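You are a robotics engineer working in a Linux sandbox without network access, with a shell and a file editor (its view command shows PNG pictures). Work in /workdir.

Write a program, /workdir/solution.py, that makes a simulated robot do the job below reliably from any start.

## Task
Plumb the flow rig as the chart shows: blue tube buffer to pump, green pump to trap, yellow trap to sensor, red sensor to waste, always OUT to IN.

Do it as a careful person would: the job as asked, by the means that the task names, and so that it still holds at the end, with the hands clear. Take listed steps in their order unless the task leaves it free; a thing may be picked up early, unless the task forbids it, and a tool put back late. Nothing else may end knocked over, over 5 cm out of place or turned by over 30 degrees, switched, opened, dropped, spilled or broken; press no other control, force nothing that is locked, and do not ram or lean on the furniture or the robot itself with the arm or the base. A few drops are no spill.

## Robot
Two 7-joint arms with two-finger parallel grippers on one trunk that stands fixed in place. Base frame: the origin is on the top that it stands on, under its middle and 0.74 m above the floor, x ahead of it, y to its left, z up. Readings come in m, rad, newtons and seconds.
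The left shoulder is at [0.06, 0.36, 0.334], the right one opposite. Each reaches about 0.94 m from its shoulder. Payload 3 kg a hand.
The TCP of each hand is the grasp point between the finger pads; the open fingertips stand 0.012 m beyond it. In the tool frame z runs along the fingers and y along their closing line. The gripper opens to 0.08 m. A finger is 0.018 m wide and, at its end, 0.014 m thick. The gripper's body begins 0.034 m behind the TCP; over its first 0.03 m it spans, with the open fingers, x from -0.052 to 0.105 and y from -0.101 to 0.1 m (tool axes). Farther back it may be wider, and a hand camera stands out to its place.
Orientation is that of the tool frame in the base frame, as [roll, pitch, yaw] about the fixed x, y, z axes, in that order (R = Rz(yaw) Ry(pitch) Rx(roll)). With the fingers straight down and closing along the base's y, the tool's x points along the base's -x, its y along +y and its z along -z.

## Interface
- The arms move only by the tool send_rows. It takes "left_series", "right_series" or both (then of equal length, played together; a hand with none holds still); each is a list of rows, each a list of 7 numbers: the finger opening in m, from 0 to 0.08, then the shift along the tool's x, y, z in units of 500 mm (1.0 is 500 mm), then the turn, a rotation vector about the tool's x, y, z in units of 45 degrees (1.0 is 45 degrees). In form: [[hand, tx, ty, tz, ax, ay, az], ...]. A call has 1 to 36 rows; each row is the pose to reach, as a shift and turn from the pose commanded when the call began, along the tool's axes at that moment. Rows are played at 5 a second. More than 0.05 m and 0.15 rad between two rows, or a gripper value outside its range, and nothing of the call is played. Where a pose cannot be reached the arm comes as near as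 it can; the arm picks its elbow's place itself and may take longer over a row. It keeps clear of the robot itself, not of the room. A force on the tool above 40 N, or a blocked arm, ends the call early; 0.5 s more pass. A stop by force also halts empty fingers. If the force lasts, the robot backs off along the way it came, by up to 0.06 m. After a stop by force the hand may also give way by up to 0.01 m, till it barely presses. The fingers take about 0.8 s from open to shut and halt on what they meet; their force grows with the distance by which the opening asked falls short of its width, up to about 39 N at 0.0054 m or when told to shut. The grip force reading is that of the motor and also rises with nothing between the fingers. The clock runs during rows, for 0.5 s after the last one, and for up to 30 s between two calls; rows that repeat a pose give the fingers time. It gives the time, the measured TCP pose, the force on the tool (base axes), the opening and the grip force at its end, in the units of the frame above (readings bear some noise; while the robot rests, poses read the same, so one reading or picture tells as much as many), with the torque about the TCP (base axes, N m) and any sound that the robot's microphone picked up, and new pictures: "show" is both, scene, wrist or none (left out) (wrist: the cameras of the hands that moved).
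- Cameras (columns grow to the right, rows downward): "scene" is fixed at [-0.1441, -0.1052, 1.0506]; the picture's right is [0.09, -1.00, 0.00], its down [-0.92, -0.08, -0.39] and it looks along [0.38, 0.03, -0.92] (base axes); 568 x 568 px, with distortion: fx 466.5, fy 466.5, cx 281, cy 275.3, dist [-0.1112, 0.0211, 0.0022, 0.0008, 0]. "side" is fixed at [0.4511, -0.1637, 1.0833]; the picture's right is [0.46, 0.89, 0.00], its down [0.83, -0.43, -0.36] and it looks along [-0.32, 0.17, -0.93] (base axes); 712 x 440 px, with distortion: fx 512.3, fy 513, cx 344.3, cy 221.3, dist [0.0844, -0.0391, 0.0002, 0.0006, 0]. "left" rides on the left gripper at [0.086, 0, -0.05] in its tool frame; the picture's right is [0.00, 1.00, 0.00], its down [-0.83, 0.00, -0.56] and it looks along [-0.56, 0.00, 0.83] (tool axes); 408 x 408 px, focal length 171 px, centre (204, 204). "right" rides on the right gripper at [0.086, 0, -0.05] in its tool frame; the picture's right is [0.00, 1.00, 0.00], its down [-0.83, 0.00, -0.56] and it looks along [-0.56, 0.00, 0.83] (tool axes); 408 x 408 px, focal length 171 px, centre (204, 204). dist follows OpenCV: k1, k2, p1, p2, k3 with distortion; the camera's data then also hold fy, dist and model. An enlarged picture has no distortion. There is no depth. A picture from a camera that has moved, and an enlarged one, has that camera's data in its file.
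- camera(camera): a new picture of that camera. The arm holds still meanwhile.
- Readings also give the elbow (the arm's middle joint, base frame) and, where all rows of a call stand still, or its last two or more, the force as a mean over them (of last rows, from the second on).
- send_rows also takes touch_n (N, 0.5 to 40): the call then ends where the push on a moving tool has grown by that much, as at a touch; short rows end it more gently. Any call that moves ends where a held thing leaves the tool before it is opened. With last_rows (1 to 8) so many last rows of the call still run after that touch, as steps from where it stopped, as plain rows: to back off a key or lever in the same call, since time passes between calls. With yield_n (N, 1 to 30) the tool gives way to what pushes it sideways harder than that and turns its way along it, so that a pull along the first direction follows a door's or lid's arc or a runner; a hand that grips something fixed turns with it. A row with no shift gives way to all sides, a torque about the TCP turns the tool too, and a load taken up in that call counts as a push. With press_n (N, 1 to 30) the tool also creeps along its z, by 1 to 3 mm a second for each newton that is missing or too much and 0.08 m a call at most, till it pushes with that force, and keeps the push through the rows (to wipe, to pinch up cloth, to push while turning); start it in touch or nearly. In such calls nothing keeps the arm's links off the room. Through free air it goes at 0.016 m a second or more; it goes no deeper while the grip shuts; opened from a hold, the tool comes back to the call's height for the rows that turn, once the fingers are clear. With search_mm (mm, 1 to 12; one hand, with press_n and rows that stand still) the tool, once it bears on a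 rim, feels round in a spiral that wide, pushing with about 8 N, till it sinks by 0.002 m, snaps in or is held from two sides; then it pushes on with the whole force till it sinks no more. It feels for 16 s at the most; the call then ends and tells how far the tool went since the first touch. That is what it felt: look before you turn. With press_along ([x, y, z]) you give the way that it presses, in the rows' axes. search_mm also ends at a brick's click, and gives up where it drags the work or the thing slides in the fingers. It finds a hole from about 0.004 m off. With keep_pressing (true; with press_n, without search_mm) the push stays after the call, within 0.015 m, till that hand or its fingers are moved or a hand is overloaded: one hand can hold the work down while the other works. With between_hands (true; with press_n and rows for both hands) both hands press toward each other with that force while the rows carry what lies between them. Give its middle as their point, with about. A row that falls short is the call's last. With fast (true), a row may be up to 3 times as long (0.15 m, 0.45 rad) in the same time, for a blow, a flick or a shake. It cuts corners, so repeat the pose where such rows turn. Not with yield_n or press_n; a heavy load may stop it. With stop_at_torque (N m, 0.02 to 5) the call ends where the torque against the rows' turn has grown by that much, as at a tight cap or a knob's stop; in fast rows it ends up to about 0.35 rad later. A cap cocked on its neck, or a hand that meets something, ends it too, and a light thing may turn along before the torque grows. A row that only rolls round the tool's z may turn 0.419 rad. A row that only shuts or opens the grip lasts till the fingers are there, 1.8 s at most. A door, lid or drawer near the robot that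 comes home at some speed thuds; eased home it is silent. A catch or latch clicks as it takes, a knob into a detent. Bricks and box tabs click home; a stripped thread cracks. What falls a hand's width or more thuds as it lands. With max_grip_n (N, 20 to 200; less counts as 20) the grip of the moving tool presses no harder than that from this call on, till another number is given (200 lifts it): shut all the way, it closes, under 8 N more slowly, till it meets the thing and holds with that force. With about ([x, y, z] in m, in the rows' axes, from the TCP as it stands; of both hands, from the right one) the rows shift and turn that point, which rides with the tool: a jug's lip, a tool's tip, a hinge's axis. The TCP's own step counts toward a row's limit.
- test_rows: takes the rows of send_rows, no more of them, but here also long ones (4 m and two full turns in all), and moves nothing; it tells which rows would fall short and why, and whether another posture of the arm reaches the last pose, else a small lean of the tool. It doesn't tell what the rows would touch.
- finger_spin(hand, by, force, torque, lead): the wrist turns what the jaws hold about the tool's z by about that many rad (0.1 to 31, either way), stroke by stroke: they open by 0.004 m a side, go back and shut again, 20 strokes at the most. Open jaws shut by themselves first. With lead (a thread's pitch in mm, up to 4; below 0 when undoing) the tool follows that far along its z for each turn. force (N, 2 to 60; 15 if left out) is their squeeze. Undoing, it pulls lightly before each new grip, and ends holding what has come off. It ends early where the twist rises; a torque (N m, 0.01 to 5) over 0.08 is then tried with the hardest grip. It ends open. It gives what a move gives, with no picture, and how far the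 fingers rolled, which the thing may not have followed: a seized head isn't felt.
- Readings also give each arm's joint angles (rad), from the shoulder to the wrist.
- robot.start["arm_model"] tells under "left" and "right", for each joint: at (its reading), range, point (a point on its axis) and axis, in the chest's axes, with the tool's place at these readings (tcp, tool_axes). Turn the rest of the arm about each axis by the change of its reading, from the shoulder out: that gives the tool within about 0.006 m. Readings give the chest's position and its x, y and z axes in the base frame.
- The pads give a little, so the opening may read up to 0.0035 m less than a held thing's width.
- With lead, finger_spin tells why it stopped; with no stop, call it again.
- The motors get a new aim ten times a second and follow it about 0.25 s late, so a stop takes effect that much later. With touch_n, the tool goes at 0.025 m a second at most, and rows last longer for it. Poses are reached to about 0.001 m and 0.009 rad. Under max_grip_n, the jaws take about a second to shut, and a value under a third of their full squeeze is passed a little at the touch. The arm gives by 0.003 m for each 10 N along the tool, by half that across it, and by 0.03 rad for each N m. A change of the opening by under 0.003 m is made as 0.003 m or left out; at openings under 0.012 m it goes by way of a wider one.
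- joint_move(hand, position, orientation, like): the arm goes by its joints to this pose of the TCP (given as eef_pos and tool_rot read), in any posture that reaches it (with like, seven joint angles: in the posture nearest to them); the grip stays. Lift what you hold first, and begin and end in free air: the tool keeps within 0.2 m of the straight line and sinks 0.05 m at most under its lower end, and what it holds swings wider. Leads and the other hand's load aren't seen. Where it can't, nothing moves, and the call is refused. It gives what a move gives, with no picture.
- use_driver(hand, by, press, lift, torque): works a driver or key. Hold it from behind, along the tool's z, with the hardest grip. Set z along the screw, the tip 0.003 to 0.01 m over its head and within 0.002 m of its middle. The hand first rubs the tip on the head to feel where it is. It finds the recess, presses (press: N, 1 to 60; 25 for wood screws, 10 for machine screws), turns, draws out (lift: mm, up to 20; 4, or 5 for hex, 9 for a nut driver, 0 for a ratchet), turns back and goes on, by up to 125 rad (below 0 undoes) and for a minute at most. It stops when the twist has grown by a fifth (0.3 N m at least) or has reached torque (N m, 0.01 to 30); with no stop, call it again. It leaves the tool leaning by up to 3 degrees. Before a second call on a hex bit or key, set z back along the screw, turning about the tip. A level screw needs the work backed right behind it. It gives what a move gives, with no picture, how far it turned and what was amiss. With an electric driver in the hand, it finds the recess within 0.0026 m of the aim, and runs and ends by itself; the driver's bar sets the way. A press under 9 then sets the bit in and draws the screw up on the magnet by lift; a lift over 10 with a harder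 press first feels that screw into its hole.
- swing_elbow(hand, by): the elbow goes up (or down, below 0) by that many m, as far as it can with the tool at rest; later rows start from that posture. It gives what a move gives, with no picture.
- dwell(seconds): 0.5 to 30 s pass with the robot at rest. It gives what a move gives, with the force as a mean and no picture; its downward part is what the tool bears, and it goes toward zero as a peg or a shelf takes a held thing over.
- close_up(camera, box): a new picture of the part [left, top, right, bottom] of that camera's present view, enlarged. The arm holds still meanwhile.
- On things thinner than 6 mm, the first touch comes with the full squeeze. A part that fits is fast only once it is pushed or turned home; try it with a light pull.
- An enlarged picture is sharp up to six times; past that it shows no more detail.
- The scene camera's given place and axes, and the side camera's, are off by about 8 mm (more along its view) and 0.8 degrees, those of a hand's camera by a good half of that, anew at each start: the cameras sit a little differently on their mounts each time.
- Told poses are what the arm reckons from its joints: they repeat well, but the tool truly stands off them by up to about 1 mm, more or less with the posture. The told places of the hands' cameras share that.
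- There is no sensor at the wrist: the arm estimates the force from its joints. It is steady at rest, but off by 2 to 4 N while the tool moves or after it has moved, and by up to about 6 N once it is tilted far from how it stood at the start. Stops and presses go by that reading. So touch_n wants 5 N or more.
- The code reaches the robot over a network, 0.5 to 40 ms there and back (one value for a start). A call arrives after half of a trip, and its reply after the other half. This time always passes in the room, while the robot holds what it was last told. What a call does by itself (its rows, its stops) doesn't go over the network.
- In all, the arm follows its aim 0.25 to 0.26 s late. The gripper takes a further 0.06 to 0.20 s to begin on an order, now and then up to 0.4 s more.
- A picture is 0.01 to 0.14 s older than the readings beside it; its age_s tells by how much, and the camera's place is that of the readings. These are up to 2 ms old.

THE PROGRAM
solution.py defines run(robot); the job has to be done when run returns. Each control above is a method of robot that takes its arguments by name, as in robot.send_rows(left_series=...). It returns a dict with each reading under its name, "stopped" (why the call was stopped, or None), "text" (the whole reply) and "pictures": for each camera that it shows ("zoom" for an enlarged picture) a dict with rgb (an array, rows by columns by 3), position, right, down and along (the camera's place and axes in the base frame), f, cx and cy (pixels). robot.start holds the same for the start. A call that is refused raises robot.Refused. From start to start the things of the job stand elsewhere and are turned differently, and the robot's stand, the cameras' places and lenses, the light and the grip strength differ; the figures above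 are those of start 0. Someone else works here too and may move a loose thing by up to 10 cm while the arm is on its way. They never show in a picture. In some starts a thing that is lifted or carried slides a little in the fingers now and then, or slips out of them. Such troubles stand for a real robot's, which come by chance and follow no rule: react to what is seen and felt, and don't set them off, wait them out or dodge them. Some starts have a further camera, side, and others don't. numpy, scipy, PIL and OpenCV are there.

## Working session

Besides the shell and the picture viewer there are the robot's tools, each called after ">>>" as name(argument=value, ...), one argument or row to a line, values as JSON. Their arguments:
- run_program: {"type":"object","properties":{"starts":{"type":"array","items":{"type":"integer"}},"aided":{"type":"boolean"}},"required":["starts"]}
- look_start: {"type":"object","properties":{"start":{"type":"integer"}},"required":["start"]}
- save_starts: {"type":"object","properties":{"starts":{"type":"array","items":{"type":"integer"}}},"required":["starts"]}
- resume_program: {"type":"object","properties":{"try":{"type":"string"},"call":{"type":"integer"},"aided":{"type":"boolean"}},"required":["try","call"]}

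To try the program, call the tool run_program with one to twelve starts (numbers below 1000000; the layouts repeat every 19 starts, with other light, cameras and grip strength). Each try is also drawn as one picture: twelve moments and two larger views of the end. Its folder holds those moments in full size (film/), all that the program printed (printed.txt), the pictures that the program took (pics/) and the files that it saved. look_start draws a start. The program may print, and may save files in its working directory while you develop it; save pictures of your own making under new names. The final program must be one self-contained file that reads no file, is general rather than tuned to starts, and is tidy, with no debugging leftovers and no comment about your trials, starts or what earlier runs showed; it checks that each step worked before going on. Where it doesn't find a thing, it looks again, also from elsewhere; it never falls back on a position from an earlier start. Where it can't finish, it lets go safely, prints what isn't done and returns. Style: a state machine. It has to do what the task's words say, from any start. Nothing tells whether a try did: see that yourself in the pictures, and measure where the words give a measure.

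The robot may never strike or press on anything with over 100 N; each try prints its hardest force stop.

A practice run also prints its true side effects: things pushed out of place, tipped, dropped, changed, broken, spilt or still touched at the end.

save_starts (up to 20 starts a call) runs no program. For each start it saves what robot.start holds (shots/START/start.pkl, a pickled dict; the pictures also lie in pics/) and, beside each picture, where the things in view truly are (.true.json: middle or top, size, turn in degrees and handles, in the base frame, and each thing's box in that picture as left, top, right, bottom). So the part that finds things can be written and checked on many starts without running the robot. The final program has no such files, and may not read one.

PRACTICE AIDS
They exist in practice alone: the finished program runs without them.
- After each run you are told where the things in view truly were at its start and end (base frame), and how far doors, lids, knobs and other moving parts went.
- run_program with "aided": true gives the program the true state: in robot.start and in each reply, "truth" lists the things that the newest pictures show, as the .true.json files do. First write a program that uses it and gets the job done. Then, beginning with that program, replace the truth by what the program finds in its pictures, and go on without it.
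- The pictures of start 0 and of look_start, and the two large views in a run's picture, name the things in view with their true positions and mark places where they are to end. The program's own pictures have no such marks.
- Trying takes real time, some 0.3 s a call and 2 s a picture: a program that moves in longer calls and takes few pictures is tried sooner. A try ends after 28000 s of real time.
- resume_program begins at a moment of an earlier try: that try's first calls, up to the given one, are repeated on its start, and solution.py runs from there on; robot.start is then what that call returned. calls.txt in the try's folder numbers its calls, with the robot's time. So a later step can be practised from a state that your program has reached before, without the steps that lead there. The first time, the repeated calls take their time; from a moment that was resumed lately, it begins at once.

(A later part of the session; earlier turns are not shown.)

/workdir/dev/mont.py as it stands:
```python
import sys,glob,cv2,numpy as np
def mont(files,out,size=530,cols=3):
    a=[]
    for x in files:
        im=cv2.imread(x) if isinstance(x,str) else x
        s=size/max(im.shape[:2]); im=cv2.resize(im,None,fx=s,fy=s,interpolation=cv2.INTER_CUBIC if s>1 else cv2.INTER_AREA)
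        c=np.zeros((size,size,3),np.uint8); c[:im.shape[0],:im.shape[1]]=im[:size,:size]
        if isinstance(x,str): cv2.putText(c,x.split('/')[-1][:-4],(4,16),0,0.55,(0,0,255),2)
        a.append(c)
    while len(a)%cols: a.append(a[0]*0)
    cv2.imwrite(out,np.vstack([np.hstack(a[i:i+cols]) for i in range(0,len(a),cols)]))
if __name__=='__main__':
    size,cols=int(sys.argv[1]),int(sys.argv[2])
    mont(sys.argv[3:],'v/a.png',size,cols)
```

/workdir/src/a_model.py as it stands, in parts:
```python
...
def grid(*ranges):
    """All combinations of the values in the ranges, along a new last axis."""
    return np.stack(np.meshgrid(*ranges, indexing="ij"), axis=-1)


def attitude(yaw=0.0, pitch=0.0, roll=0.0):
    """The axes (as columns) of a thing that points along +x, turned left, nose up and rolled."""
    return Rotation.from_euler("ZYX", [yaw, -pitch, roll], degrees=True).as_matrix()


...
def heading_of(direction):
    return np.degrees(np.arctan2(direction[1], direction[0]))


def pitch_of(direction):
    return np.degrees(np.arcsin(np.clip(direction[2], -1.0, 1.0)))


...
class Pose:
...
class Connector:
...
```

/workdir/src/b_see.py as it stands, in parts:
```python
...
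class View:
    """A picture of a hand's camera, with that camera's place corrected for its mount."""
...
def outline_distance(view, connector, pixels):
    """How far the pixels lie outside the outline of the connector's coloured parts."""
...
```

```bash
cd /workdir; cat > dev/sh.py <<'E'
import sys,re
f=f'runs/{sys.argv[1]}/dev.txt'; a=int(sys.argv[2]); b=int(sys.argv[3]); mode=sys.argv[4] if len(sys.argv)>4 else ''
n=0;st=''
for l in open(f):
    l=l.rstrip(); m=re.match(r'\s+#(\d+)',l)
    if m: n=int(m[1])
    if not l.startswith(' '): st=l.split()[0]
    if not a<=n<=b: continue
    if 'cpu' in l or l.startswith(('CHOOSE_','HOVER','SURVEY')): continue
    if m and 'view' in l and st not in('CARRY','ALIGN','SEEK','HOVER'): continue
    if m and 'view' not in l and st in('SEEK','SURVEY','INSPECT','FIND_THE_RIG') and 'short' not in l and 'stopped' not in l and 'heard' not in l and 'f' not in mode: continue
    if 'test no' in l and 't' not in mode: continue
    l=re.sub(r' +',' ',l).replace('hand out of reach, approached as far as the arm can','SHORT').replace('the commanded pose is now the measured one','').replace(' tube in','').replace("(the readings are from after the stop)",'').replace('send ','').replace("['touch_n']",'T').replace("['press_n']",'P').replace('tool went since the first touch','went')
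    l=re.sub(r'\| (stops so far|hardest press)[^|]*','',l); l=re.sub(r' ey \S+','',l)
    print(l[:250])
E
python3 dev/sh.py 013_start0 150 347 | sed -n '22,200p'
```

```text
 target [0.1589 0.0827 0.0042]
 conn [0.1587 0.0819 0.0065] 58 0 0.91
 true [0.159, 0.083, 0.008] 59.0 -5
 true [0.269, -0.026, 0.047] 0.0 1
 grip [0.1614 0.0862 0.0146] [58. 14. -0.] spot 0.005 open 0.021 cost 1.73
 #180 214.4 r p [0.1548 0.0761 0.0632] [58.2 14.3 -0.2] F [-1.7, 1.4, -0.6] w 0.0208 q3 -0.346 hardest press of base, trunk or arm so far: 31 N 
 #181 view 26
 fit green [-0.2 -0.7 -1.8] 0.4 0.84
TAKE green TRAP IN right
 #182 217.6 r T p [0.1617 0.0864 0.0149] [58.4 14. 0. ] F [-0.2, 2.4, 1.3] w 0.0208 q3 -0.353 hardest press of base, trunk or arm so far: 31 N 
 #183 219.1 r p [0.1617 0.0864 0.0149] [58.4 14. 0. ] F [-0.2, 2.4, 1.3] w 0.0118 q3 -0.353 hardest press of base, trunk or arm so far: 31 N 
 #184 220.7 r p [0.1577 0.0802 0.0436] [58.4 14.1 0. ] F [1.5, 2.2, -0.4] w 0.0118 q3 -0.34 hardest press of base, trunk or arm so far: 31 N 
LAY_OUT green TRAP IN right
 #186 224.8 r p [0.2306 0.1048 0.0393] [ 0.4 13.7 -0.2] F [-0.2, -0.1, 2.0] w 0.0118 q3 -0.361 hardest press of base, trunk or arm so far: 31 N 
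 #187 226.6 r T p [0.2305 0.1057 0.0156] [-0.1 14.2 -0.1] F [-0.4, 0.3, 2.5] w 0.0118 q3 -0.363 hardest press of base, trunk or arm so far: 31 N 
REGRIP green TRAP IN right
 #189 227.7 r p [0.2305 0.1057 0.0156] [-0.1 14.2 -0.1] F [-0.4, 0.4, 2.5] w 0.0188 q3 -0.363 hardest press of base, trunk or arm so far: 31 N 
 #190 229.5 r p [0.2176 0.1051 0.0164] [-0.1 26.2 -0.1] F [0.4, 2.1, 0.6] w 0.0188 q3 -0.686 hardest press of base, trunk or arm so far: 31 N 
TAKE green TRAP IN right
 #191 230.4 r T p [0.2179 0.1051 0.0155] [-0.3 25.6 0.4] F [0.5, 0.2, -0.2] w 0.0188 q3 -0.677 hardest press of base, trunk or arm so far: 31 N 
 #192 231.6 r p [0.2179 0.1051 0.0155] [-0.3 25.6 0.4] F [0.6, -0.1, -0.4] w 0.0118 q3 -0.677 hardest press of base, trunk or arm so far: 31 N 
 #193 233.1 r p [0.205 0.1042 0.0419] [-0.3 25.7 0.4] F [0.9, 0.8, 0.5] w 0.0118 q3 -0.766 hardest press of base, trunk or arm so far: 31 N 
CARRY green TRAP IN right
 #195 235.5 r p [0.2398 0.1372 0.0544] [-0.3 25.7 0.2] F [-1.1, 2.7, 0.4] w 0.0118 q3 -0.728 hardest press of base, trunk or arm so far: 31 N 
 #196 view 27
 #197 236.9 r p [0.2484 0.1372 0.0537] [-0.2 25.7 0.2] F [-0.9, 1.8, -0.3] w 0.0118 q3 -0.723 hardest press of base, trunk or arm so far: 31 N 
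PRESS green TRAP IN right
 #198 242.3 r P p [0.2671 0.1371 0.0567] [-0.2 25.1 0.1] F [-1.8, 1.5, 0.1] w 0.0118 q3 -0.705 the right went: [0.0072, -0.0001, 0.0031] | stopped in row 3 (right hand): the force on the tool passed its limit at 40 N ; 
 #199 244.1 r p [0.2471 0.1367 0.0567] [-0.2 25.1 0.1] F [1.9, 1.6, -0.2] w 0.0118 q3 -0.716 hardest press of base, trunk or arm so far: 31 N 
CARRY green TRAP IN right
 #201 246.1 r p [0.2401 0.1375 0.0535] [-0.1 25.5 0.3] F [0.6, 1.2, 0.3] w 0.0118 q3 -0.721 hardest press of base, trunk or arm so far: 31 N 
 #202 view 28
 #203 247.5 r p [0.248 0.1368 0.0535] [-0.6 25.5 0.3] F [-0.1, 2.4, 1.3] w 0.0118 q3 -0.717 hardest press of base, trunk or arm so far: 31 N 
PRESS green TRAP IN right
 #204 254.8 r P p [0.2672 0.137 0.0566] [ 0. 23.8 0.2] F [-1.6, 0.9, -0.1] w 0.0118 q3 -0.677 the right went: [0.0073, 0.0, 0.0031] | stopped in row 3 (right hand): it sank and bears again, or is held from two sides; 
 #205 256.6 r p [0.247 0.1369 0.0566] [-0. 23.7 0.2] F [0.0, 0.5, 1.2] w 0.0118 q3 -0.688 hardest press of base, trunk or arm so far: 31 N 
LAY_OUT green TRAP IN right
 #207 260.2 r p [ 0.2183 -0.0152 0.0409] [-0.3 25.8 0.4] F [-0.8, 1.5, 2.1] w 0.0118 q3 -0.998 hardest press of base, trunk or arm so far: 31 N 
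 #208 261.7 r T p [ 0.2181 -0.015 0.0289] [-0.3 25.9 0.3] F [0.3, 2.7, 2.2] w 0.0118 q3 -0.942 hardest press of base, trunk or arm so far: 31 N | stopped in row 5 (right hand): the force on the tool changed by as much as was asked; the commanded pose
 #209 262.9 r p [ 0.2179 -0.0145 0.0291] [-0.2 25.9 0.3] F [1.8, 2.8, 2.3] w 0.0227 q3 -0.942 hardest press of base, trunk or arm so far: 31 N 
 #210 264.4 r p [ 0.2002 -0.0151 0.0638] [-0.3 25.9 0.3] F [0.8, 2.3, 0.0] w 0.0228 q3 -1.141 hardest press of base, trunk or arm so far: 31 N 
SEEK green TRAP IN right
 #211 266.2 r p [ 0.2039 -0.0132 0.1112] [-0. 24.1 0.1] F [-1.3, 1.2, 1.3] w 0.08 q3 -1.628 right SHORT: row 2 (row 2: joint 1, 7 at its end (1 is at the shoulder); short by 0.029 m and 0.07 rad) 
 #214 view 29
 target [ 0.2428 -0.0001 0.0042]
 conn [0.2418 0.0004 0.0065] 4 0 0.92
 true [0.242, 0.002, 0.008] 6.0 -7
 true [0.267, -0.027, 0.046] 2.0 5
 grip [ 0.174 -0.0077 0.0146] [11. 14. 0.] spot -0.069 open 0.015 cost 4.45
 #222 284.5 r p [ 0.1624 -0.0103 0.0634] [10.6 14.3 0.2] F [-0.2, 1.7, -0.6] w 0.0149 q3 -0.473 hardest press of base, trunk or arm so far: 31 N 
 #223 view 33
 fit green [ 1.8 0.6 -2. ] 0.6 0.81
TAKE green TRAP IN right
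 #224 287.6 r T p [ 0.1737 -0.0078 0.0142] [11.1 14.1 0.1] F [-0.3, 1.9, 0.0] w 0.0149 q3 -0.705 hardest press of base, trunk or arm so far: 31 N 
 #225 289.0 r p [ 0.1737 -0.0078 0.0142] [11.1 14.1 0.1] F [-0.4, 2.0, 0.0] w 0.003 q3 -0.707 hardest press of base, trunk or arm so far: 31 N 
 #226 290.5 r p [ 0.1663 -0.0091 0.0437] [11.1 14.1 0.1] F [-0.6, 2.4, -0.8] w 0.003 q3 -0.745 hardest press of base, trunk or arm so far: 31 N 
LAY_OUT green TRAP IN right
 #228 294.2 r p [0.1566 0.12 0.0391] [ 0.4 13.8 -0. ] F [0.8, 2.0, -0.1] w 0.003 q3 -0.431 hardest press of base, trunk or arm so far: 31 N 
 #229 296.0 r T p [0.1562 0.1203 0.0173] [ 0.3 13.7 -0. ] F [-0.5, 0.1, 3.1] w 0.003 q3 -0.337 hardest press of base, trunk or arm so far: 31 N | stopped in row 6 (right hand): the force on the tool changed by as much as was asked; the commanded pose
 #230 297.2 r p [0.1561 0.1204 0.0163] [ 0.3 13.7 -0. ] F [0.8, 1.1, -0.1] w 0.018 q3 -0.337 hardest press of base, trunk or arm so far: 31 N 
 #231 298.7 r p [0.1466 0.1194 0.0554] [ 0.3 13.7 -0. ] F [-0.2, 0.5, -0.4] w 0.018 q3 -0.384 hardest press of base, trunk or arm so far: 31 N 
SEEK green TRAP IN right
 #233 view 34
 target [0.1889 0.1475 0.0042]
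 conn [0.1893 0.1473 0.0065] 54 0 0.9
 true [0.189, 0.148, 0.007] 54.0 -3
 true [0.267, -0.026, 0.046] 2.0 3
 grip [0.1922 0.1514 0.0168] [34. -0. 0.] spot 0.005 open 0.028 cost 2.99
 #241 316.0 r p [0.1928 0.1518 0.0667] [34.3 -0. 0.2] F [-0.3, 1.9, -0.2] w 0.0288 q3 0.096 hardest press of base, trunk or arm so far: 31 N 
 #242 view 38
 fit green [-0.6 -0.7 -1.7] 0.5 0.89
TAKE green TRAP IN right
 #243 318.9 r T p [0.192 0.1509 0.0168] [34.3 -0. 0.2] F [-1.1, 2.0, 1.4] w 0.0288 q3 0.075 hardest press of base, trunk or arm so far: 31 N 
 #244 320.1 r p [0.192 0.1509 0.0168] [34.3 -0. 0.2] F [-1.1, 1.9, 1.3] w 0.0116 q3 0.075 hardest press of base, trunk or arm so far: 31 N 
 #245 321.6 r p [0.1918 0.1509 0.0465] [34.3 -0. 0.2] F [-0.1, 0.8, -0.6] w 0.0116 q3 0.089 hardest press of base, trunk or arm so far: 31 N 
LAY_OUT green TRAP IN right
 #247 325.0 r p [0.2146 0.0449 0.0422] [-0.1 -0. 0.1] F [0.5, 2.0, -1.9] w 0.0116 q3 0.009 hardest press of base, trunk or arm so far: 31 N 
 #248 327.0 r T p [0.2145 0.0446 0.0174] [-0.1 -0. 0.1] F [0.0, 1.2, 0.3] w 0.0116 q3 0.005 hardest press of base, trunk or arm so far: 31 N 
REGRIP green TRAP IN right
 #250 328.1 r p [0.2145 0.0446 0.0174] [-0.1 -0. 0.1] F [-0.1, 1.3, 0.4] w 0.0185 q3 0.005 hardest press of base, trunk or arm so far: 31 N 
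 #251 330.1 r p [0.2027 0.0461 0.0159] [-0. 26. -0.1] F [-1.0, 1.3, 0.7] w 0.0185 q3 -0.798 hardest press of base, trunk or arm so far: 31 N 
TAKE green TRAP IN right
 #252 331.1 r T p [0.2027 0.0448 0.0159] [ 0. 26.1 -0.1] F [-0.8, 1.8, 0.8] w 0.0185 q3 -0.799 hardest press of base, trunk or arm so far: 31 N 
 #253 332.4 r p [0.2019 0.0455 0.0187] [-0.1 26.1 0.6] F [-4.3, 1.0, 8.4] w 0.0021 q3 -0.81 hardest press of base, trunk or arm so far: 31 N 
 #254 334.4 r p [0.2022 0.0454 0.0196] [-0.2 26.1 0.6] F [-1.6, 0.5, -0.3] w 0.018 q3 -0.813 hardest press of base, trunk or arm so far: 31 N 
 #255 335.9 r p [0.1853 0.0447 0.0517] [ 0.1 26.1 0. ] F [0.6, 1.5, -0.2] w 0.018 q3 -0.941 hardest press of base, trunk or arm so far: 31 N 
SEEK green TRAP IN right
 #259 view 39
 target [0.2308 0.0467 0.0042]
 conn [0.2321 0.0462 0.0065] 10 0 0.92
 true [0.231, 0.047, 0.006] 10.0 0
 true [0.267, -0.026, 0.046] 1.0 3
 grip [0.2217 0.0444 0.0155] [10. 26. 0.] spot -0.011 open 0.021 cost 0.63 plug
 #267 357.3 r p [0.2001 0.0397 0.0612] [ 9.9 26.3 0.1] F [0.0, 1.7, 1.3] w 0.0206 q3 -1.004 hardest press of base, trunk or arm so far: 31 N 
 #268 view 43
 fit green [ 1.2 -0.4 -3.1] -0.6 0.85
TAKE green TRAP IN right
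 #269 360.4 r T p [0.2219 0.0449 0.0151] [10.2 25.7 -0.5] F [0.4, 2.2, -1.7] w 0.0206 q3 -0.805 hardest press of base, trunk or arm so far: 31 N 
 #270 361.7 r p [0.2219 0.0449 0.015 ] [10.2 25.7 -0.5] F [0.5, 2.2, -1.7] w 0.0118 q3 -0.803 hardest press of base, trunk or arm so far: 31 N 
 #271 363.3 r p [0.2091 0.0425 0.0428] [10.3 26.1 -0.3] F [0.2, 0.9, 0.1] w 0.0118 q3 -0.909 hardest press of base, trunk or arm so far: 31 N 
CARRY green TRAP IN right
 #273 366.1 r p [0.2369 0.1374 0.0524] [-0.1 25.5 -0.5] F [-1.4, 0.6, 0.9] w 0.0118 q3 -0.757 hardest press of base, trunk or arm so far: 31 N 
 #274 view 44
 #275 367.5 r p [0.2448 0.137 0.0535] [ 0.5 25.6 -0.6] F [0.2, 1.3, 0.2] w 0.0118 q3 -0.757 hardest press of base, trunk or arm so far: 31 N 
PRESS green TRAP IN right
 #276 371.8 r P p [0.2598 0.1369 0.0552] [ 0.7 23.6 -0.8] F [-2.5, 0.5, 1.3] w 0.0117 q3 -0.716 the right went: [0.0099, -0.0003, 0.002] | heard: snap | stopped in row 3 (right hand): it sank and bears again, or is held from two sides; 
 #277 372.9 r p [0.2598 0.1369 0.0552] [ 0.7 23.6 -0.8] F [-1.4, 0.4, 1.0] w 0.0227 q3 -0.716 hardest press of base, trunk or arm so far: 31 N 
 #278 374.5 r p [0.244 0.137 0.0917] [ 0.7 23.6 -0.8] F [-0.8, 0.4, -1.1] w 0.0227 q3 -0.808 hardest press of base, trunk or arm so far: 31 N 
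SEEK yellow TRAP OUT right
 #282 view 45
 target [0.2526 0.196 0.0042]
 conn [0.2546 0.1723 0.0065] 5 0 0.93
 conn [0.2504 0.2223 0.0065] 6 0 0.84
 true [0.249, 0.223, 0.007] 6.0 0
 true [0.254, 0.173, 0.007] 5.0 0
 grip [0.2442 0.1713 0.0155] [ 5. 26. 0.] spot -0.011 open 0.021 cost 0.83 plug
 #290 395.0 r p [0.2225 0.1693 0.0608] [ 5.4 26. -0.1] F [-0.9, 1.3, -0.3] w 0.0207 q3 -0.291 hardest press of base, trunk or arm so far: 31 N 
 #291 view 49
 fit yellow [-0.2 -0.3 -2.5] -0.2 0.86
TAKE yellow TRAP OUT right
 #292 398.1 r T p [0.2445 0.1721 0.0161] [ 5.3 26. -0.1] F [-0.1, 2.7, -0.1] w 0.0206 q3 -0.51 hardest press of base, trunk or arm so far: 31 N 
 #293 399.2 r p [0.2444 0.172 0.0161] [ 5.3 26. -0.1] F [0.1, 2.0, -0.2] w 0.0112 q3 -0.51 hardest press of base, trunk or arm so far: 31 N 
 #294 400.8 r p [0.2315 0.17 0.0422] [ 5.3 26. -0.1] F [1.3, 0.4, 0.7] w 0.0112 q3 -0.562 hardest press of base, trunk or arm so far: 31 N 
CARRY yellow TRAP OUT right
 #296 403.6 r p [0.2367 0.0854 0.0549] [ 0. 25.9 -0.1] F [0.7, 2.5, 0.2] w 0.0112 q3 -0.773 hardest press of base, trunk or arm so far: 31 N 
 #297 view 50
 #298 405.0 r p [0.2447 0.0848 0.0544] [ 0. 26. -0.1] F [-2.0, 1.7, -0.5] w 0.0112 q3 -0.791 hardest press of base, trunk or arm so far: 31 N 
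PRESS yellow TRAP OUT right
 #299 411.1 r P p [0.2612 0.0851 0.0572] [ 0.1 22.4 -0.7] F [0.5, 1.9, -2.3] w 0.0113 q3 -0.693 the right went: [0.0122, -0.0002, 0.0027] | heard: snap | stopped in row 3 (right hand): it sank and bears again, or is held from two sides; 
 #300 412.3 r p [0.2612 0.0851 0.0572] [ 0.1 22.4 -0.7] F [0.4, 0.9, -1.6] w 0.0223 q3 -0.695 hardest press of base, trunk or arm so far: 31 N 
 #301 413.8 r p [0.246 0.0853 0.0944] [ 0.1 22.4 -0.6] F [1.1, 0.7, -1.3] w 0.0223 q3 -0.78 hardest press of base, trunk or arm so far: 31 N 
SEEK yellow SENSOR IN right
 #305 view 51
 target [0.267 0.223 0.0042]
 conn [0.2652 0.2226 0.0065] 24 0 0.83
 true [0.264, 0.224, 0.006] 24.0 0
 true [0.269, 0.086, 0.047] 0.0 0
 grip [0.1578 0.1787 0.0147] [ 15. -15. 0.] spot -0.117 open 0.015 cost 5.52
 #315 432.8 r p [0.1706 0.1815 0.0631] [ 15.2 -14.8 -0. ] F [-0.5, -0.2, 1.4] w 0.0155 q3 0.218 hardest press of base, trunk or arm so far: 31 N 
 #316 view 55
 fit yellow [-2.8 -1.3 -0.9] 0.1 0.89
TAKE yellow SENSOR IN right
 #317 435.9 r T p [0.158 0.1788 0.0147] [ 15.2 -14.8 -0. ] F [-1.6, 0.7, 0.3] w 0.0155 q3 0.216 hardest press of base, trunk or arm so far: 31 N 
 #318 437.1 r p [0.1581 0.1788 0.0146] [ 15.2 -15.3 0.1] F [0.2, -0.2, -1.3] w 0.0026 q3 0.223 hardest press of base, trunk or arm so far: 31 N 
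 #319 438.6 r p [0.1655 0.1815 0.0435] [ 15.2 -15.3 0.1] F [0.2, -0.4, -1.1] w 0.0026 q3 0.225 hardest press of base, trunk or arm so far: 31 N 
LAY_OUT yellow SENSOR IN right
 #321 442.4 r p [0.1085 0.0294 0.0437] [ 0. -15.2 -0.1] F [0.1, 1.1, -0.5] w 0.0026 q3 0.363 hardest press of base, trunk or arm so far: 31 N 
 #322 444.1 r T p [0.1087 0.0305 0.0201] [ 0.1 -15.1 -0.1] F [0.1, 0.9, 3.2] w 0.0026 q3 0.365 hardest press of base, trunk or arm so far: 31 N 
 #323 445.3 r p [0.1082 0.0299 0.0197] [ 0.1 -15.1 -0. ] F [-0.8, 0.9, 4.0] w 0.0173 q3 0.368 hardest press of base, trunk or arm so far: 31 N 
 #324 446.8 r p [0.1189 0.03 0.0573] [ 0.1 -15.1 -0.1] F [-2.3, 0.7, -2.7] w 0.0176 q3 0.349 hardest press of base, trunk or arm so far: 31 N 
SEEK yellow SENSOR IN right
 #326 view 56
 target [0.1144 0.0372 0.0042]
 conn [0.2749 0.0871 0.0386] 0 10 0.92
 conn [0.1945 0.1069 0.0093] 49 -11 0.82
 true [0.195, 0.106, 0.011] -118.0 -14
 true [0.269, 0.086, 0.047] 0.0 0
 grip [0.2645 0.0871 0.0437] [ 0. 14. 0.] spot -0.011 open 0.021 cost 2.01
 #337 468.2 l p [0.2527 0.0873 0.0931] [ 0.1 13.8 0.1] F [0.0, 0.5, 1.3] w 0.0208 q3 -0.056 hardest press of base, trunk or arm so far: 31 N 
 #338 view 60
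 fit yellow [ 3.8 -0.7 0.7] 0.6 0.87
TAKE yellow SENSOR IN left
 #339 471.4 l T p [0.2653 0.0869 0.0436] [ 0.1 14.2 0.2] F [0.1, 0.7, -0.1] w 0.0208 q3 -0.929 hardest press of base, trunk or arm so far: 31 N 
 #340 472.5 l p [0.2652 0.0865 0.0436] [ 0. 14.2 0.2] F [-0.7, -1.0, 0.2] w 0.0119 q3 -0.927 hardest press of base, trunk or arm so far: 31 N 
 #341 473.7 l p [0.2621 0.0865 0.0526] [-0.3 13.8 0.4] F [-4.3, -0.2, -3.0] w 0.0119 q3 -0.927 hardest press of base, trunk or arm so far: 31 N | stopped in row 4 (left hand): the force on the tool passed its limit at 48 N ; 
FINISH yellow SENSOR IN left
 #342 474.6 l T p [0.2621 0.0864 0.0525] [-0.2 13.9 0.4] F [-2.4, 0.4, 0.2] w 0.012 q3 -0.937 hardest press of base, trunk or arm so far: 31 N | stopped in row 2 (left hand): the force on the tool changed by as much as was asked; the commanded pose n
 #343 475.8 l p [0.2633 0.0863 0.0527] [-0.2 13.9 0.4] F [-0.6, 0.7, -0.3] w 0.023 q3 -0.934 hardest press of base, trunk or arm so far: 31 N 
 #344 477.3 l p [0.2538 0.0866 0.0918] [-0.2 13.9 0.4] F [-1.4, 0.2, -1.2] w 0.023 q3 -0.979 hardest press of base, trunk or arm so far: 31 N 
 #345 479.7 l p [ 0.25 -0.0196 0.2901] [ 0. -0.1 -0.1] F [-0.6, -0.8, 0.0] w 0.023 q3 -0.918 hardest press of base, trunk or arm so far: 31 N 
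 #346 481.9 join l p [ 0.2505 -0.02 0.2902] [ 0.1 -0.1 0. ] F [0.1, 1.5, -0.1] w 0.023 q3 -0.084 hardest press of base, trunk or arm so far: 31 N 
 #347 484.8 join l p [0.4196 0.4002 0.4197] [ 0. -0. -0.1] F [0.4, 0.7, 1.0] w 0.023 q3 0.023 hardest press of base, trunk or arm so far: 31 N 
```

```bash
cd /workdir; sed -i "s/l=re.sub(r'\\\\| (stops so far|hardest press)\[^|\]\*','',l)/l=re.sub(r'(stops so far|hardest press)[^|]*','',l)/" dev/sh.py; cat > dev/vw.py <<'E'
import sys,pickle,cv2,numpy as np
sys.path.insert(0,'dev')
from mont import mont
L=pickle.load(open(f'runs/{sys.argv[1]}/log.pkl','rb'))['views']
size,cols=int(sys.argv[2]),int(sys.argv[3])
sel=[]
for a in sys.argv[4:]:
    if a.isdigit(): sel.append(int(a))
    elif ':' in a and a[0].isdigit(): sel+=list(range(*[int(x) for x in a.split(':')]))
    else:
        st,*r=a.split(':'); r=[int(x) for x in r]
        sel+=[i for i,v in enumerate(L) if v['state']==st][slice(*r) if r else slice(None)]
ims=[]
for i in sel:
    v=L[i]; im=cv2.imdecode(v['png'],1)[::-1,::-1].copy()
    cv2.putText(im,f"{i} #{v['n']} {v['state']} {v['cam'][0]} p{v['port']}",(4,20),0,0.7,(0,0,255),2); ims.append(im)
mont(ims,'v/a.png',size,cols)
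E
python3 dev/vw.py 013_start2 270 6 seek:0:36; python3 dev/sh.py 013_start2 25 135 | head -90
```

```text
 rig [ 0.2797 -0.0002 -0.0011 -0.0138] [-0.0031 -0.0012 0.0056 -0.002 0.006 0.0014]
 rig [ 0.2797 -0.0001 -0.0015 -0.1644] [-0.0027 -0.0002 -0.0005 0.0003 -0.0082 0.0032]
SEEK blue BUFFER OUT right
 #28 view 10
 target [ 0.2247 -0.0477 0.005 ]
 conn [ 0.2093 -0.0684 0.0065] -33 0 0.91
 conn [ 0.238 -0.0272 0.0065] -34 0 0.9
 true [0.238, -0.027, 0.006] -34.0 0
 true [0.209, -0.068, 0.006] -33.0 0
 grip [ 0.2034 -0.0645 0.0155] [-33. 26. 0.] spot -0.007 open 0.021 cost 0.58 plug
 #36 55.1 r p [ 0.1845 -0.0524 0.0605] [-33.3 25.9 -0.1] F [-1.0, -0.2, 1.1] w 0.0212 q3 1.988
 #37 view 14
 fit blue [ 1.4 -1.1 -2.4] -0.4 0.86
TAKE blue BUFFER OUT right
 #38 58.2 r T p [ 0.2034 -0.0646 0.016 ] [-33.3 25.9 -0.1] F [-1.0, 0.0, 0.6] w 0.0212 q3 2.286
 #39 59.4 r p [ 0.2035 -0.0646 0.0154] [-33.4 26.1 0.1] F [-0.3, 0.3, 0.8] w 0.0119 q3 2.288
 #40 60.9 r p [ 0.192 -0.0576 0.0421] [-33.4 26.2 -0. ] F [1.5, -1.1, 0.2] w 0.0119 q3 2.114
CARRY blue BUFFER OUT right
 #42 64.6 r p [0.2333 0.1769 0.101 ] [-5.7 26.1 0.4] F [1.2, 1.3, 3.1] w 0.0119 q3 2.253 right SHORT: row 14 (row 14: the arm would meet the other arm; short by 0.024 m and 0.052 rad)
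 #43 view 15
 #44 65.3 r p [0.2334 0.1778 0.0996] [-5.7 26.1 0.3] F [0.7, 0.8, 3.8] w 0.0119 q3 2.257 right SHORT: row 1 (row 1: the arm would meet the other arm; short by 0.004 m and 0.0 rad)
PRESS blue BUFFER OUT right
 #45 72.5 r P p [0.2942 0.1783 0.1 ] [-5. 26.6 0.3] F [-1.0, 0.6, -0.4] w 0.0119 q3 2.276 the right went: [0.0003, 0.0002, -0.0001] | | stopped in row 3 (right hand): the force on the tool passed its limit at 40 N ; 
 #46 74.2 r p [0.2737 0.1787 0.1001] [-5. 26.6 0.3] F [0.4, -0.8, 0.0] w 0.0119 q3 2.262 
CARRY blue BUFFER OUT right
 #48 75.5 r p [0.2565 0.202 0.1405] [-2.6 26.4 0.4] F [-1.4, -0.7, 0.2] w 0.0119 q3 2.201 right SHORT: row 4 (row 4: the arm would meet the other arm; short by 0.008 m and 0.017 rad) | 
 #49 view 16
 #50 76.3 r p [0.2566 0.2021 0.1381] [-2.7 26.4 0.4] F [-1.1, -0.6, 0.4] w 0.0119 q3 2.206 right SHORT: row 1 (row 1: the arm would meet the other arm; short by 0.003 m and 0.0 rad) | 
PRESS blue BUFFER OUT right
 #51 80.7 r P p [0.2842 0.1975 0.1382] [-1.6 24.4 -1.6] F [-3.9, -0.4, 0.1] w 0.0119 q3 2.234 the right went: [0.0065, -0.0049, 0.0001] | | stopped in row 3 (right hand): it sank and bears again, or is held from two sides; 
 #52 82.4 r p [0.2649 0.1979 0.1379] [-1.6 24.4 -1.6] F [-1.1, 0.0, 0.7] w 0.0119 q3 2.22 
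LAY_OUT blue BUFFER OUT right
 #54 86.1 r p [ 0.2186 -0.0302 0.0401] [-0.3 26.1 0. ] F [-1.7, 0.2, 0.4] w 0.0119 q3 2.204 
 #55 87.9 r T p [ 0.2173 -0.0298 0.0155] [ 0.2 26.2 -0. ] F [-0.9, 0.5, 0.7] w 0.0119 q3 2.33 
REGRIP blue BUFFER OUT right
 #57 89.0 r p [ 0.2174 -0.0298 0.0155] [ 0.2 26.2 -0. ] F [-0.8, 0.6, 0.6] w 0.019 q3 2.33 
 #58 90.3 r p [ 0.2173 -0.03 0.0164] [-0.3 26.1 -0. ] F [-0.4, 0.7, -0.3] w 0.019 q3 2.325 
TAKE blue BUFFER OUT right
 #59 91.3 r T p [ 0.2184 -0.0301 0.0165] [-0.3 26.1 -0. ] F [-0.7, -0.1, -0.2] w 0.019 q3 2.325 
 #60 92.4 r p [ 0.2184 -0.0301 0.0165] [-0.3 26.1 -0. ] F [-0.8, -0.1, 0.2] w 0.0114 q3 2.325 
 #61 93.9 r p [ 0.2053 -0.0306 0.0432] [-0.4 26. 0.2] F [-0.1, -1.4, 0.6] w 0.0114 q3 2.182 
CARRY blue BUFFER OUT right
 #63 97.1 r p [0.235 0.1885 0.1004] [-0.4 26. 0.2] F [-1.7, -1.2, 1.2] w 0.0114 q3 2.272 right SHORT: row 13 (row 13: the arm would meet the other arm; short by 0.013 m and 0.0 rad) | 
 #64 view 17
 #65 101.5 r p [0.2485 0.2243 0.0556] [-0.2 26.4 -0. ] F [-3.6, -0.3, 3.5] w 0.0114 q3 2.662 
PRESS blue BUFFER OUT right
 #66 106.3 r P p [0.2621 0.2244 0.0575] [ 0.5 18.9 -1. ] F [-2.8, 0.1, 2.5] w 0.0114 q3 2.777 the right went: [0.0127, 0.0, 0.002] | heard: snap | | stopped in row 3 (right hand): it sank and bears again, or is held from two sides; 
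 #67 107.4 r p [0.2622 0.2244 0.0574] [ 0.5 18.9 -1.1] F [-1.7, -0.1, 2.3] w 0.0224 q3 2.777 
 #68 109.0 r p [0.2489 0.225 0.0954] [ 0.5 18.9 -1.1] F [-1.1, -0.6, -0.1] w 0.0224 q3 2.62 
SEEK blue PUMP IN right
 #72 view 18
 target [0.2549 0.0176 0.005 ]
 conn [0.2544 0.0171 0.0065] -35 0 0.91
 true [0.254, 0.018, 0.008] 150.0 6
 true [0.269, 0.224, 0.047] 0.0 0
 grip [0.2487 0.0211 0.0155] [-5. 26. -0.] spot -0.007 open 0.033 cost 1.1 plug
 #80 129.4 r p [0.2265 0.0227 0.061 ] [-4.8 25.8 0.2] F [-2.0, 1.4, 2.1] w 0.0338 q3 -0.979 
 #81 view 22
 fit blue [-0. 0.3 -0.3] 2.2 0.88
TAKE blue PUMP IN right
 #82 132.5 r T p [0.2489 0.021 0.0156] [-4.7 26.4 -0. ] F [-1.1, 0.3, 1.5] w 0.0338 q3 -0.817 
 #83 133.8 r p [0.249 0.021 0.0155] [-4.7 26.4 -0. ] F [-1.1, 0.3, 1.6] w 0.0119 q3 -0.817 
 #84 135.3 r p [0.2359 0.0222 0.0419] [-4.7 26.4 -0. ] F [-0.2, 0.0, 0.5] w 0.0119 q3 -0.915 
CARRY blue PUMP IN right
 #86 137.5 r p [0.2401 0.0262 0.0546] [-0. 26.3 -0.2] F [0.8, 0.9, 2.2] w 0.0119 q3 -0.963 
 #87 view 23
 #88 138.8 r p [0.2479 0.0256 0.0545] [-0.2 26.4 0.3] F [-0.6, -0.3, 2.4] w 0.0118 q3 -0.96 
PRESS blue PUMP IN right
 #89 147.9 r P p [0.2616 0.0264 0.0546] [-0.9 23.1 -0. ] F [-3.1, -1.4, 2.9] w 0.0118 q3 -0.883 the right went: [0.0081, 0.0007, 0.0007] | heard: snap | | stopped in row 3 (right hand): it sank and bears again, or is held from two sides; 
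 #90 149.0 r p [0.2616 0.0264 0.0546] [-0.9 23.1 -0. ] F [-2.6, -1.1, 2.0] w 0.0228 q3 -0.883 
 #91 150.6 r p [0.246 0.0263 0.0909] [-0.9 23.1 -0. ] F [-2.0, -1.5, 0.4] w 0.0228 q3 -1.096 
SEEK green PUMP OUT right
 #95 view 24
 target [ 0.1607 -0.1801 0.005 ]
 conn [ 0.1622 -0.1554 0.0065] 1 0 0.94
 conn [ 0.1625 -0.2052 0.0065] 0 0 0.93
 true [0.162, -0.155, 0.007] 0.0 0
 true [0.163, -0.205, 0.007] 0.0 0
 grip [ 0.1552 -0.1555 0.0155] [-29. 26. 0.] spot -0.007 open 0.033 cost 0.99 plug
 #116 176.4 l p [ 0.1363 -0.1456 0.0612] [-29.5 26.1 0.1] F [0.1, 1.0, -0.8] w 0.0337 q3 -0.314 
 #117 view 28
 fit green [ 1.5 -0.9 -1.6] -0.6 0.87
TAKE green PUMP OUT left
 #118 179.5 l T p [ 0.1549 -0.1553 0.0153] [-29.5 26.1 0.1] F [-0.5, 0.2, -1.0] w 0.0337 q3 -0.543 
 #119 180.8 l p [ 0.1549 -0.1553 0.0153] [-29.5 26.1 0.1] F [-0.6, 0.4, -1.0] w 0.0115 q3 -0.543 
 #120 182.4 l p [ 0.1435 -0.1492 0.042 ] [-29.5 26.1 0.1] F [0.3, 0.5, -0.4] w 0.0116 q3 -0.585 
CARRY green PUMP OUT left
 #122 185.7 l p [ 0.2394 -0.0258 0.0546] [-0. 25.8 0.2] F [-0.4, 0.8, -0.1] w 0.0116 q3 -0.901 
 #123 view 29
 #124 187.1 l p [ 0.247 -0.0266 0.0546] [-0. 26.3 0.1] F [0.1, -0.7, -0.3] w 0.0116 q3 -0.927 
```

View /workdir/v/a.png

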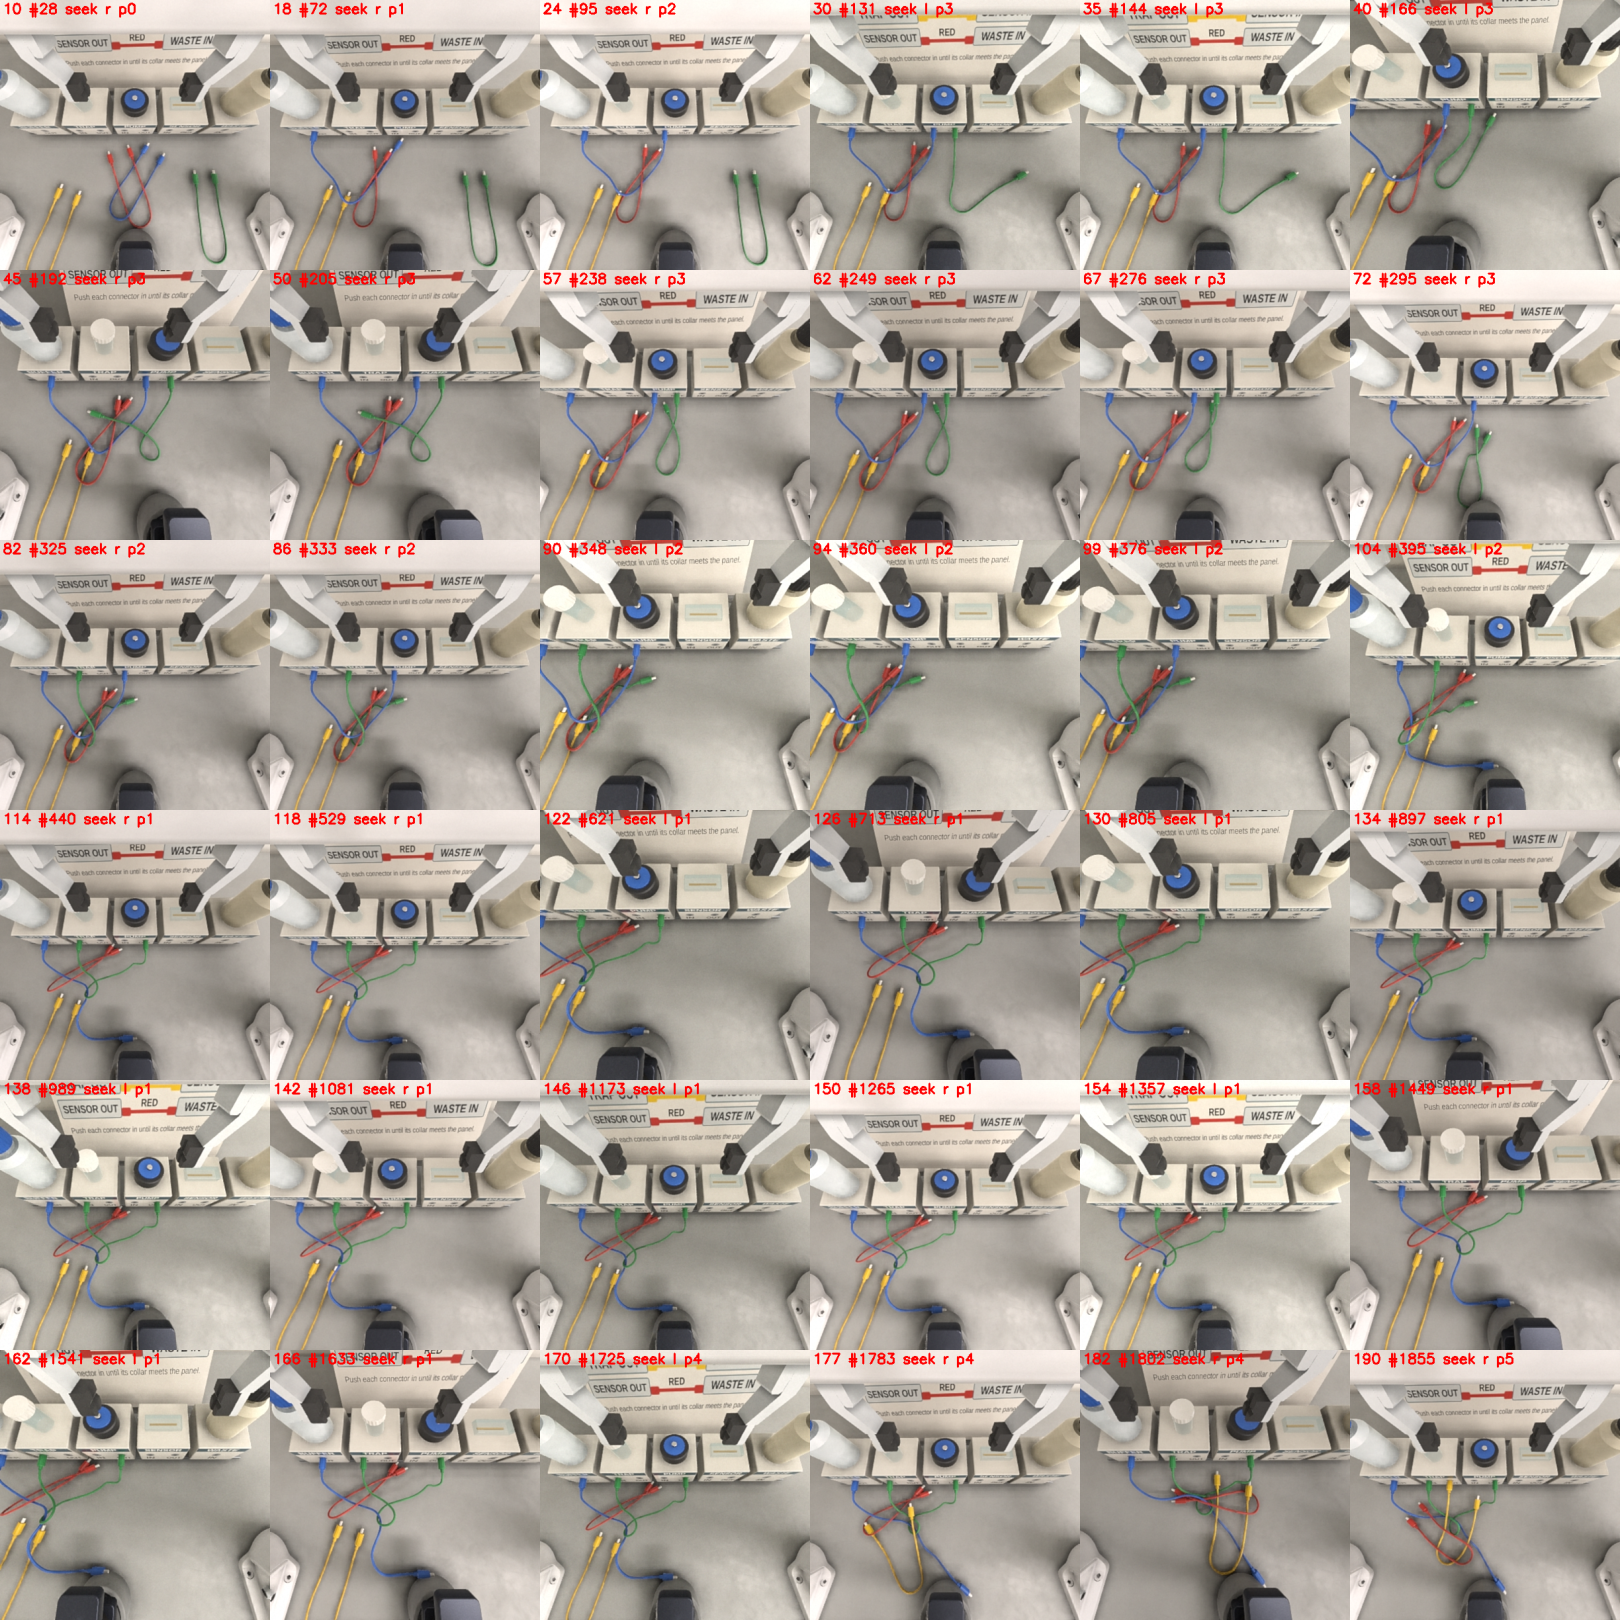

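```bash
cd /workdir; cat > dev/ld.py <<'E'
import sys,pickle,time,glob; sys.path.insert(0,'dev')
exec(open('src/a_model.py').read()+open('src/b_see.py').read()+open('src/c_plan.py').read()+open('src/d_move.py').read())
from mont import mont
np.set_printoptions(precision=1,suppress=True,linewidth=190)
def load(run): return pickle.load(open(f'runs/{run}/log.pkl','rb'))['views']
def mk(v,mount=None):
    return View(dict(v,rgb=cv2.imdecode(v['png'],1)[...,::-1]),v['axes'],v['mount'] if mount is None else mount,v['white'])
def true_conns(v,colour=None):
    out=[]
    for t in v['truth'] or []:
        if t['name']==(colour or v['colour'])+' connector':
            out.append(Connector(np.array(t['centre']),attitude(t['yaw']+90,t['tilt']-90)[:,0]))
    return out
def bgr(V): return (V.rgb[...,::-1]*255).clip(0,255).astype(np.uint8).copy()
def draw(im,V,c,col):
    px=grid(np.arange(408.),np.arange(408.)).reshape(-1,2)
    m=(outline_distance(V,c,px)<0).reshape(408,408).T.astype(np.uint8)
    cv2.drawContours(im,cv2.findContours(m,cv2.RETR_LIST,cv2.CHAIN_APPROX_NONE)[0],-1,col,1)
E
cat > dev/t2.py <<'E'
exec(open('dev/ld.py').read())
ims=[]
for run in ('013_start0','013_start2','013_start3','013_start6'):
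    for i,v in enumerate(load(run)):
        if v['state']!='carry': continue
        P=Pose(v['pos'],v['axes']); h=P@Pose(*v['held']); T=true_conns(v)
        if not T: continue
        t=min(T,key=lambda t:np.linalg.norm(t.centre-h.position))
        print(run,i,v['colour'],(t.centre-h.position)@h.axes*1000,'pitch',round(pitch_of(t.axis)),round(pitch_of(h.axes[:,0])),'head',round(heading_of(t.axis)))
        V=mk(v); im=bgr(V); draw(im,V,Connector(h.position,h.axes[:,0]),(255,0,255)); im=im[::-1,::-1].copy(); cv2.putText(im,f'{run[9:]} {i}',(4,30),0,1,(0,0,255),2); ims.append(im)
mont(ims[:35],'v/a.png',230,7)
E
python3 dev/t2.py
```

```text
013_start0 15 blue [-1.2  0.3  0.3] pitch 0 0 head 0
013_start0 21 green [1.1 0.3 0.5] pitch 2 0 head 0
013_start0 27 green [-7.9  0.8  0.6] pitch -2 0 head 0
013_start0 28 green [-7.2  0.5  0.5] pitch -3 0 head 0
013_start0 44 green [-1.1  0.7  0.1] pitch 0 0 head 0
013_start0 50 yellow [ 0.1  0.6 -0.3] pitch 0 0 head 0
013_start2 15 blue [-0.2 -0.3  0.9] pitch 0 0 head -6
013_start2 16 blue [0.5 0.3 0.4] pitch 0 0 head -3
013_start2 17 blue [ 5.7 -0.5 -0.4] pitch 0 0 head -1
013_start2 23 blue [ 1.3 -0.2  1.4] pitch 4 0 head -177
013_start2 29 green [ 2.3 -0.2  0.3] pitch 0 0 head 0
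013_start2 55 green [-0.4 -0.4  2.2] pitch -13 0 head 14
013_start2 56 green [-2.  -0.1  2.1] pitch -24 0 head 29
013_start2 77 green [0.1 0.1 1.7] pitch -5 0 head 1
013_start2 109 green [ 6.  -0.7  1.2] pitch -4 0 head 3
013_start2 175 yellow [-0.9 -0.1  4.1] pitch -9 0 head 0
013_start2 176 yellow [-0.6  0.3  3.5] pitch -8 0 head 0
013_start2 187 yellow [ 1.5 -0.2  1.9] pitch -9 0 head 179
013_start2 188 yellow [1.2 0.1 1.7] pitch -9 0 head 178
013_start2 189 yellow [ 2.3  0.3 -0.1] pitch -2 0 head 180
013_start2 205 yellow [ 0.1 -0.1  0.8] pitch 2 0 head 180
013_start2 221 red [-0.1  0.2  0. ] pitch 0 0 head 180
013_start3 90 blue [-0.4 -0.1  0.4] pitch -3 0 head 179
013_start3 114 green [-1.3 -1.2  0.1] pitch 0 0 head 0
013_start3 130 green [-3.  -0.9  0.8] pitch -7 0 head -4
013_start3 131 green [-2.6 -1.3  1.4] pitch -6 0 head -4
013_start3 132 green [ 5.7 -0.6  1.2] pitch -6 0 head 0
013_start3 184 yellow [ 1.9 -1.3  0.7] pitch -1 0 head 0
013_start3 199 yellow [-2.3 -0.8 -5.2] pitch -39 0 head 7
013_start3 200 yellow [-6.7 -0.4 -7.1] pitch -66 0 head 10
013_start3 211 yellow [ 0.2 -0.2  1.8] pitch -9 0 head 1
013_start3 212 yellow [ 0.1 -1.   2. ] pitch -4 0 head 1
013_start3 222 green [-0.1 -0.8  0.1] pitch 2 0 head 4
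013_start3 233 red [ 2.9 -0.3  0.2] pitch -4 0 head -2
013_start3 278 red [ 0.1 -0.5  0.4] pitch 0 0 head 1
013_start3 313 yellow [ 0.  -0.2  1.1] pitch -5 0 head -1
013_start3 314 yellow [-0.3 -0.6  1.9] pitch -5 0 head -1
013_start3 315 yellow [-0.8 -0.4  1.6] pitch -7 0 head -1
013_start3 316 yellow [-0.3 -1.1  2.1] pitch -4 0 head 0
013_start3 317 yellow [-1.1 -0.5  1.2] pitch -7 0 head -1
013_start3 318 yellow [-1.8 -0.4  2. ] pitch -5 0 head -1
013_start6 20 blue [-0.2 -0.4 -0.1] pitch 0 0 head 1
```

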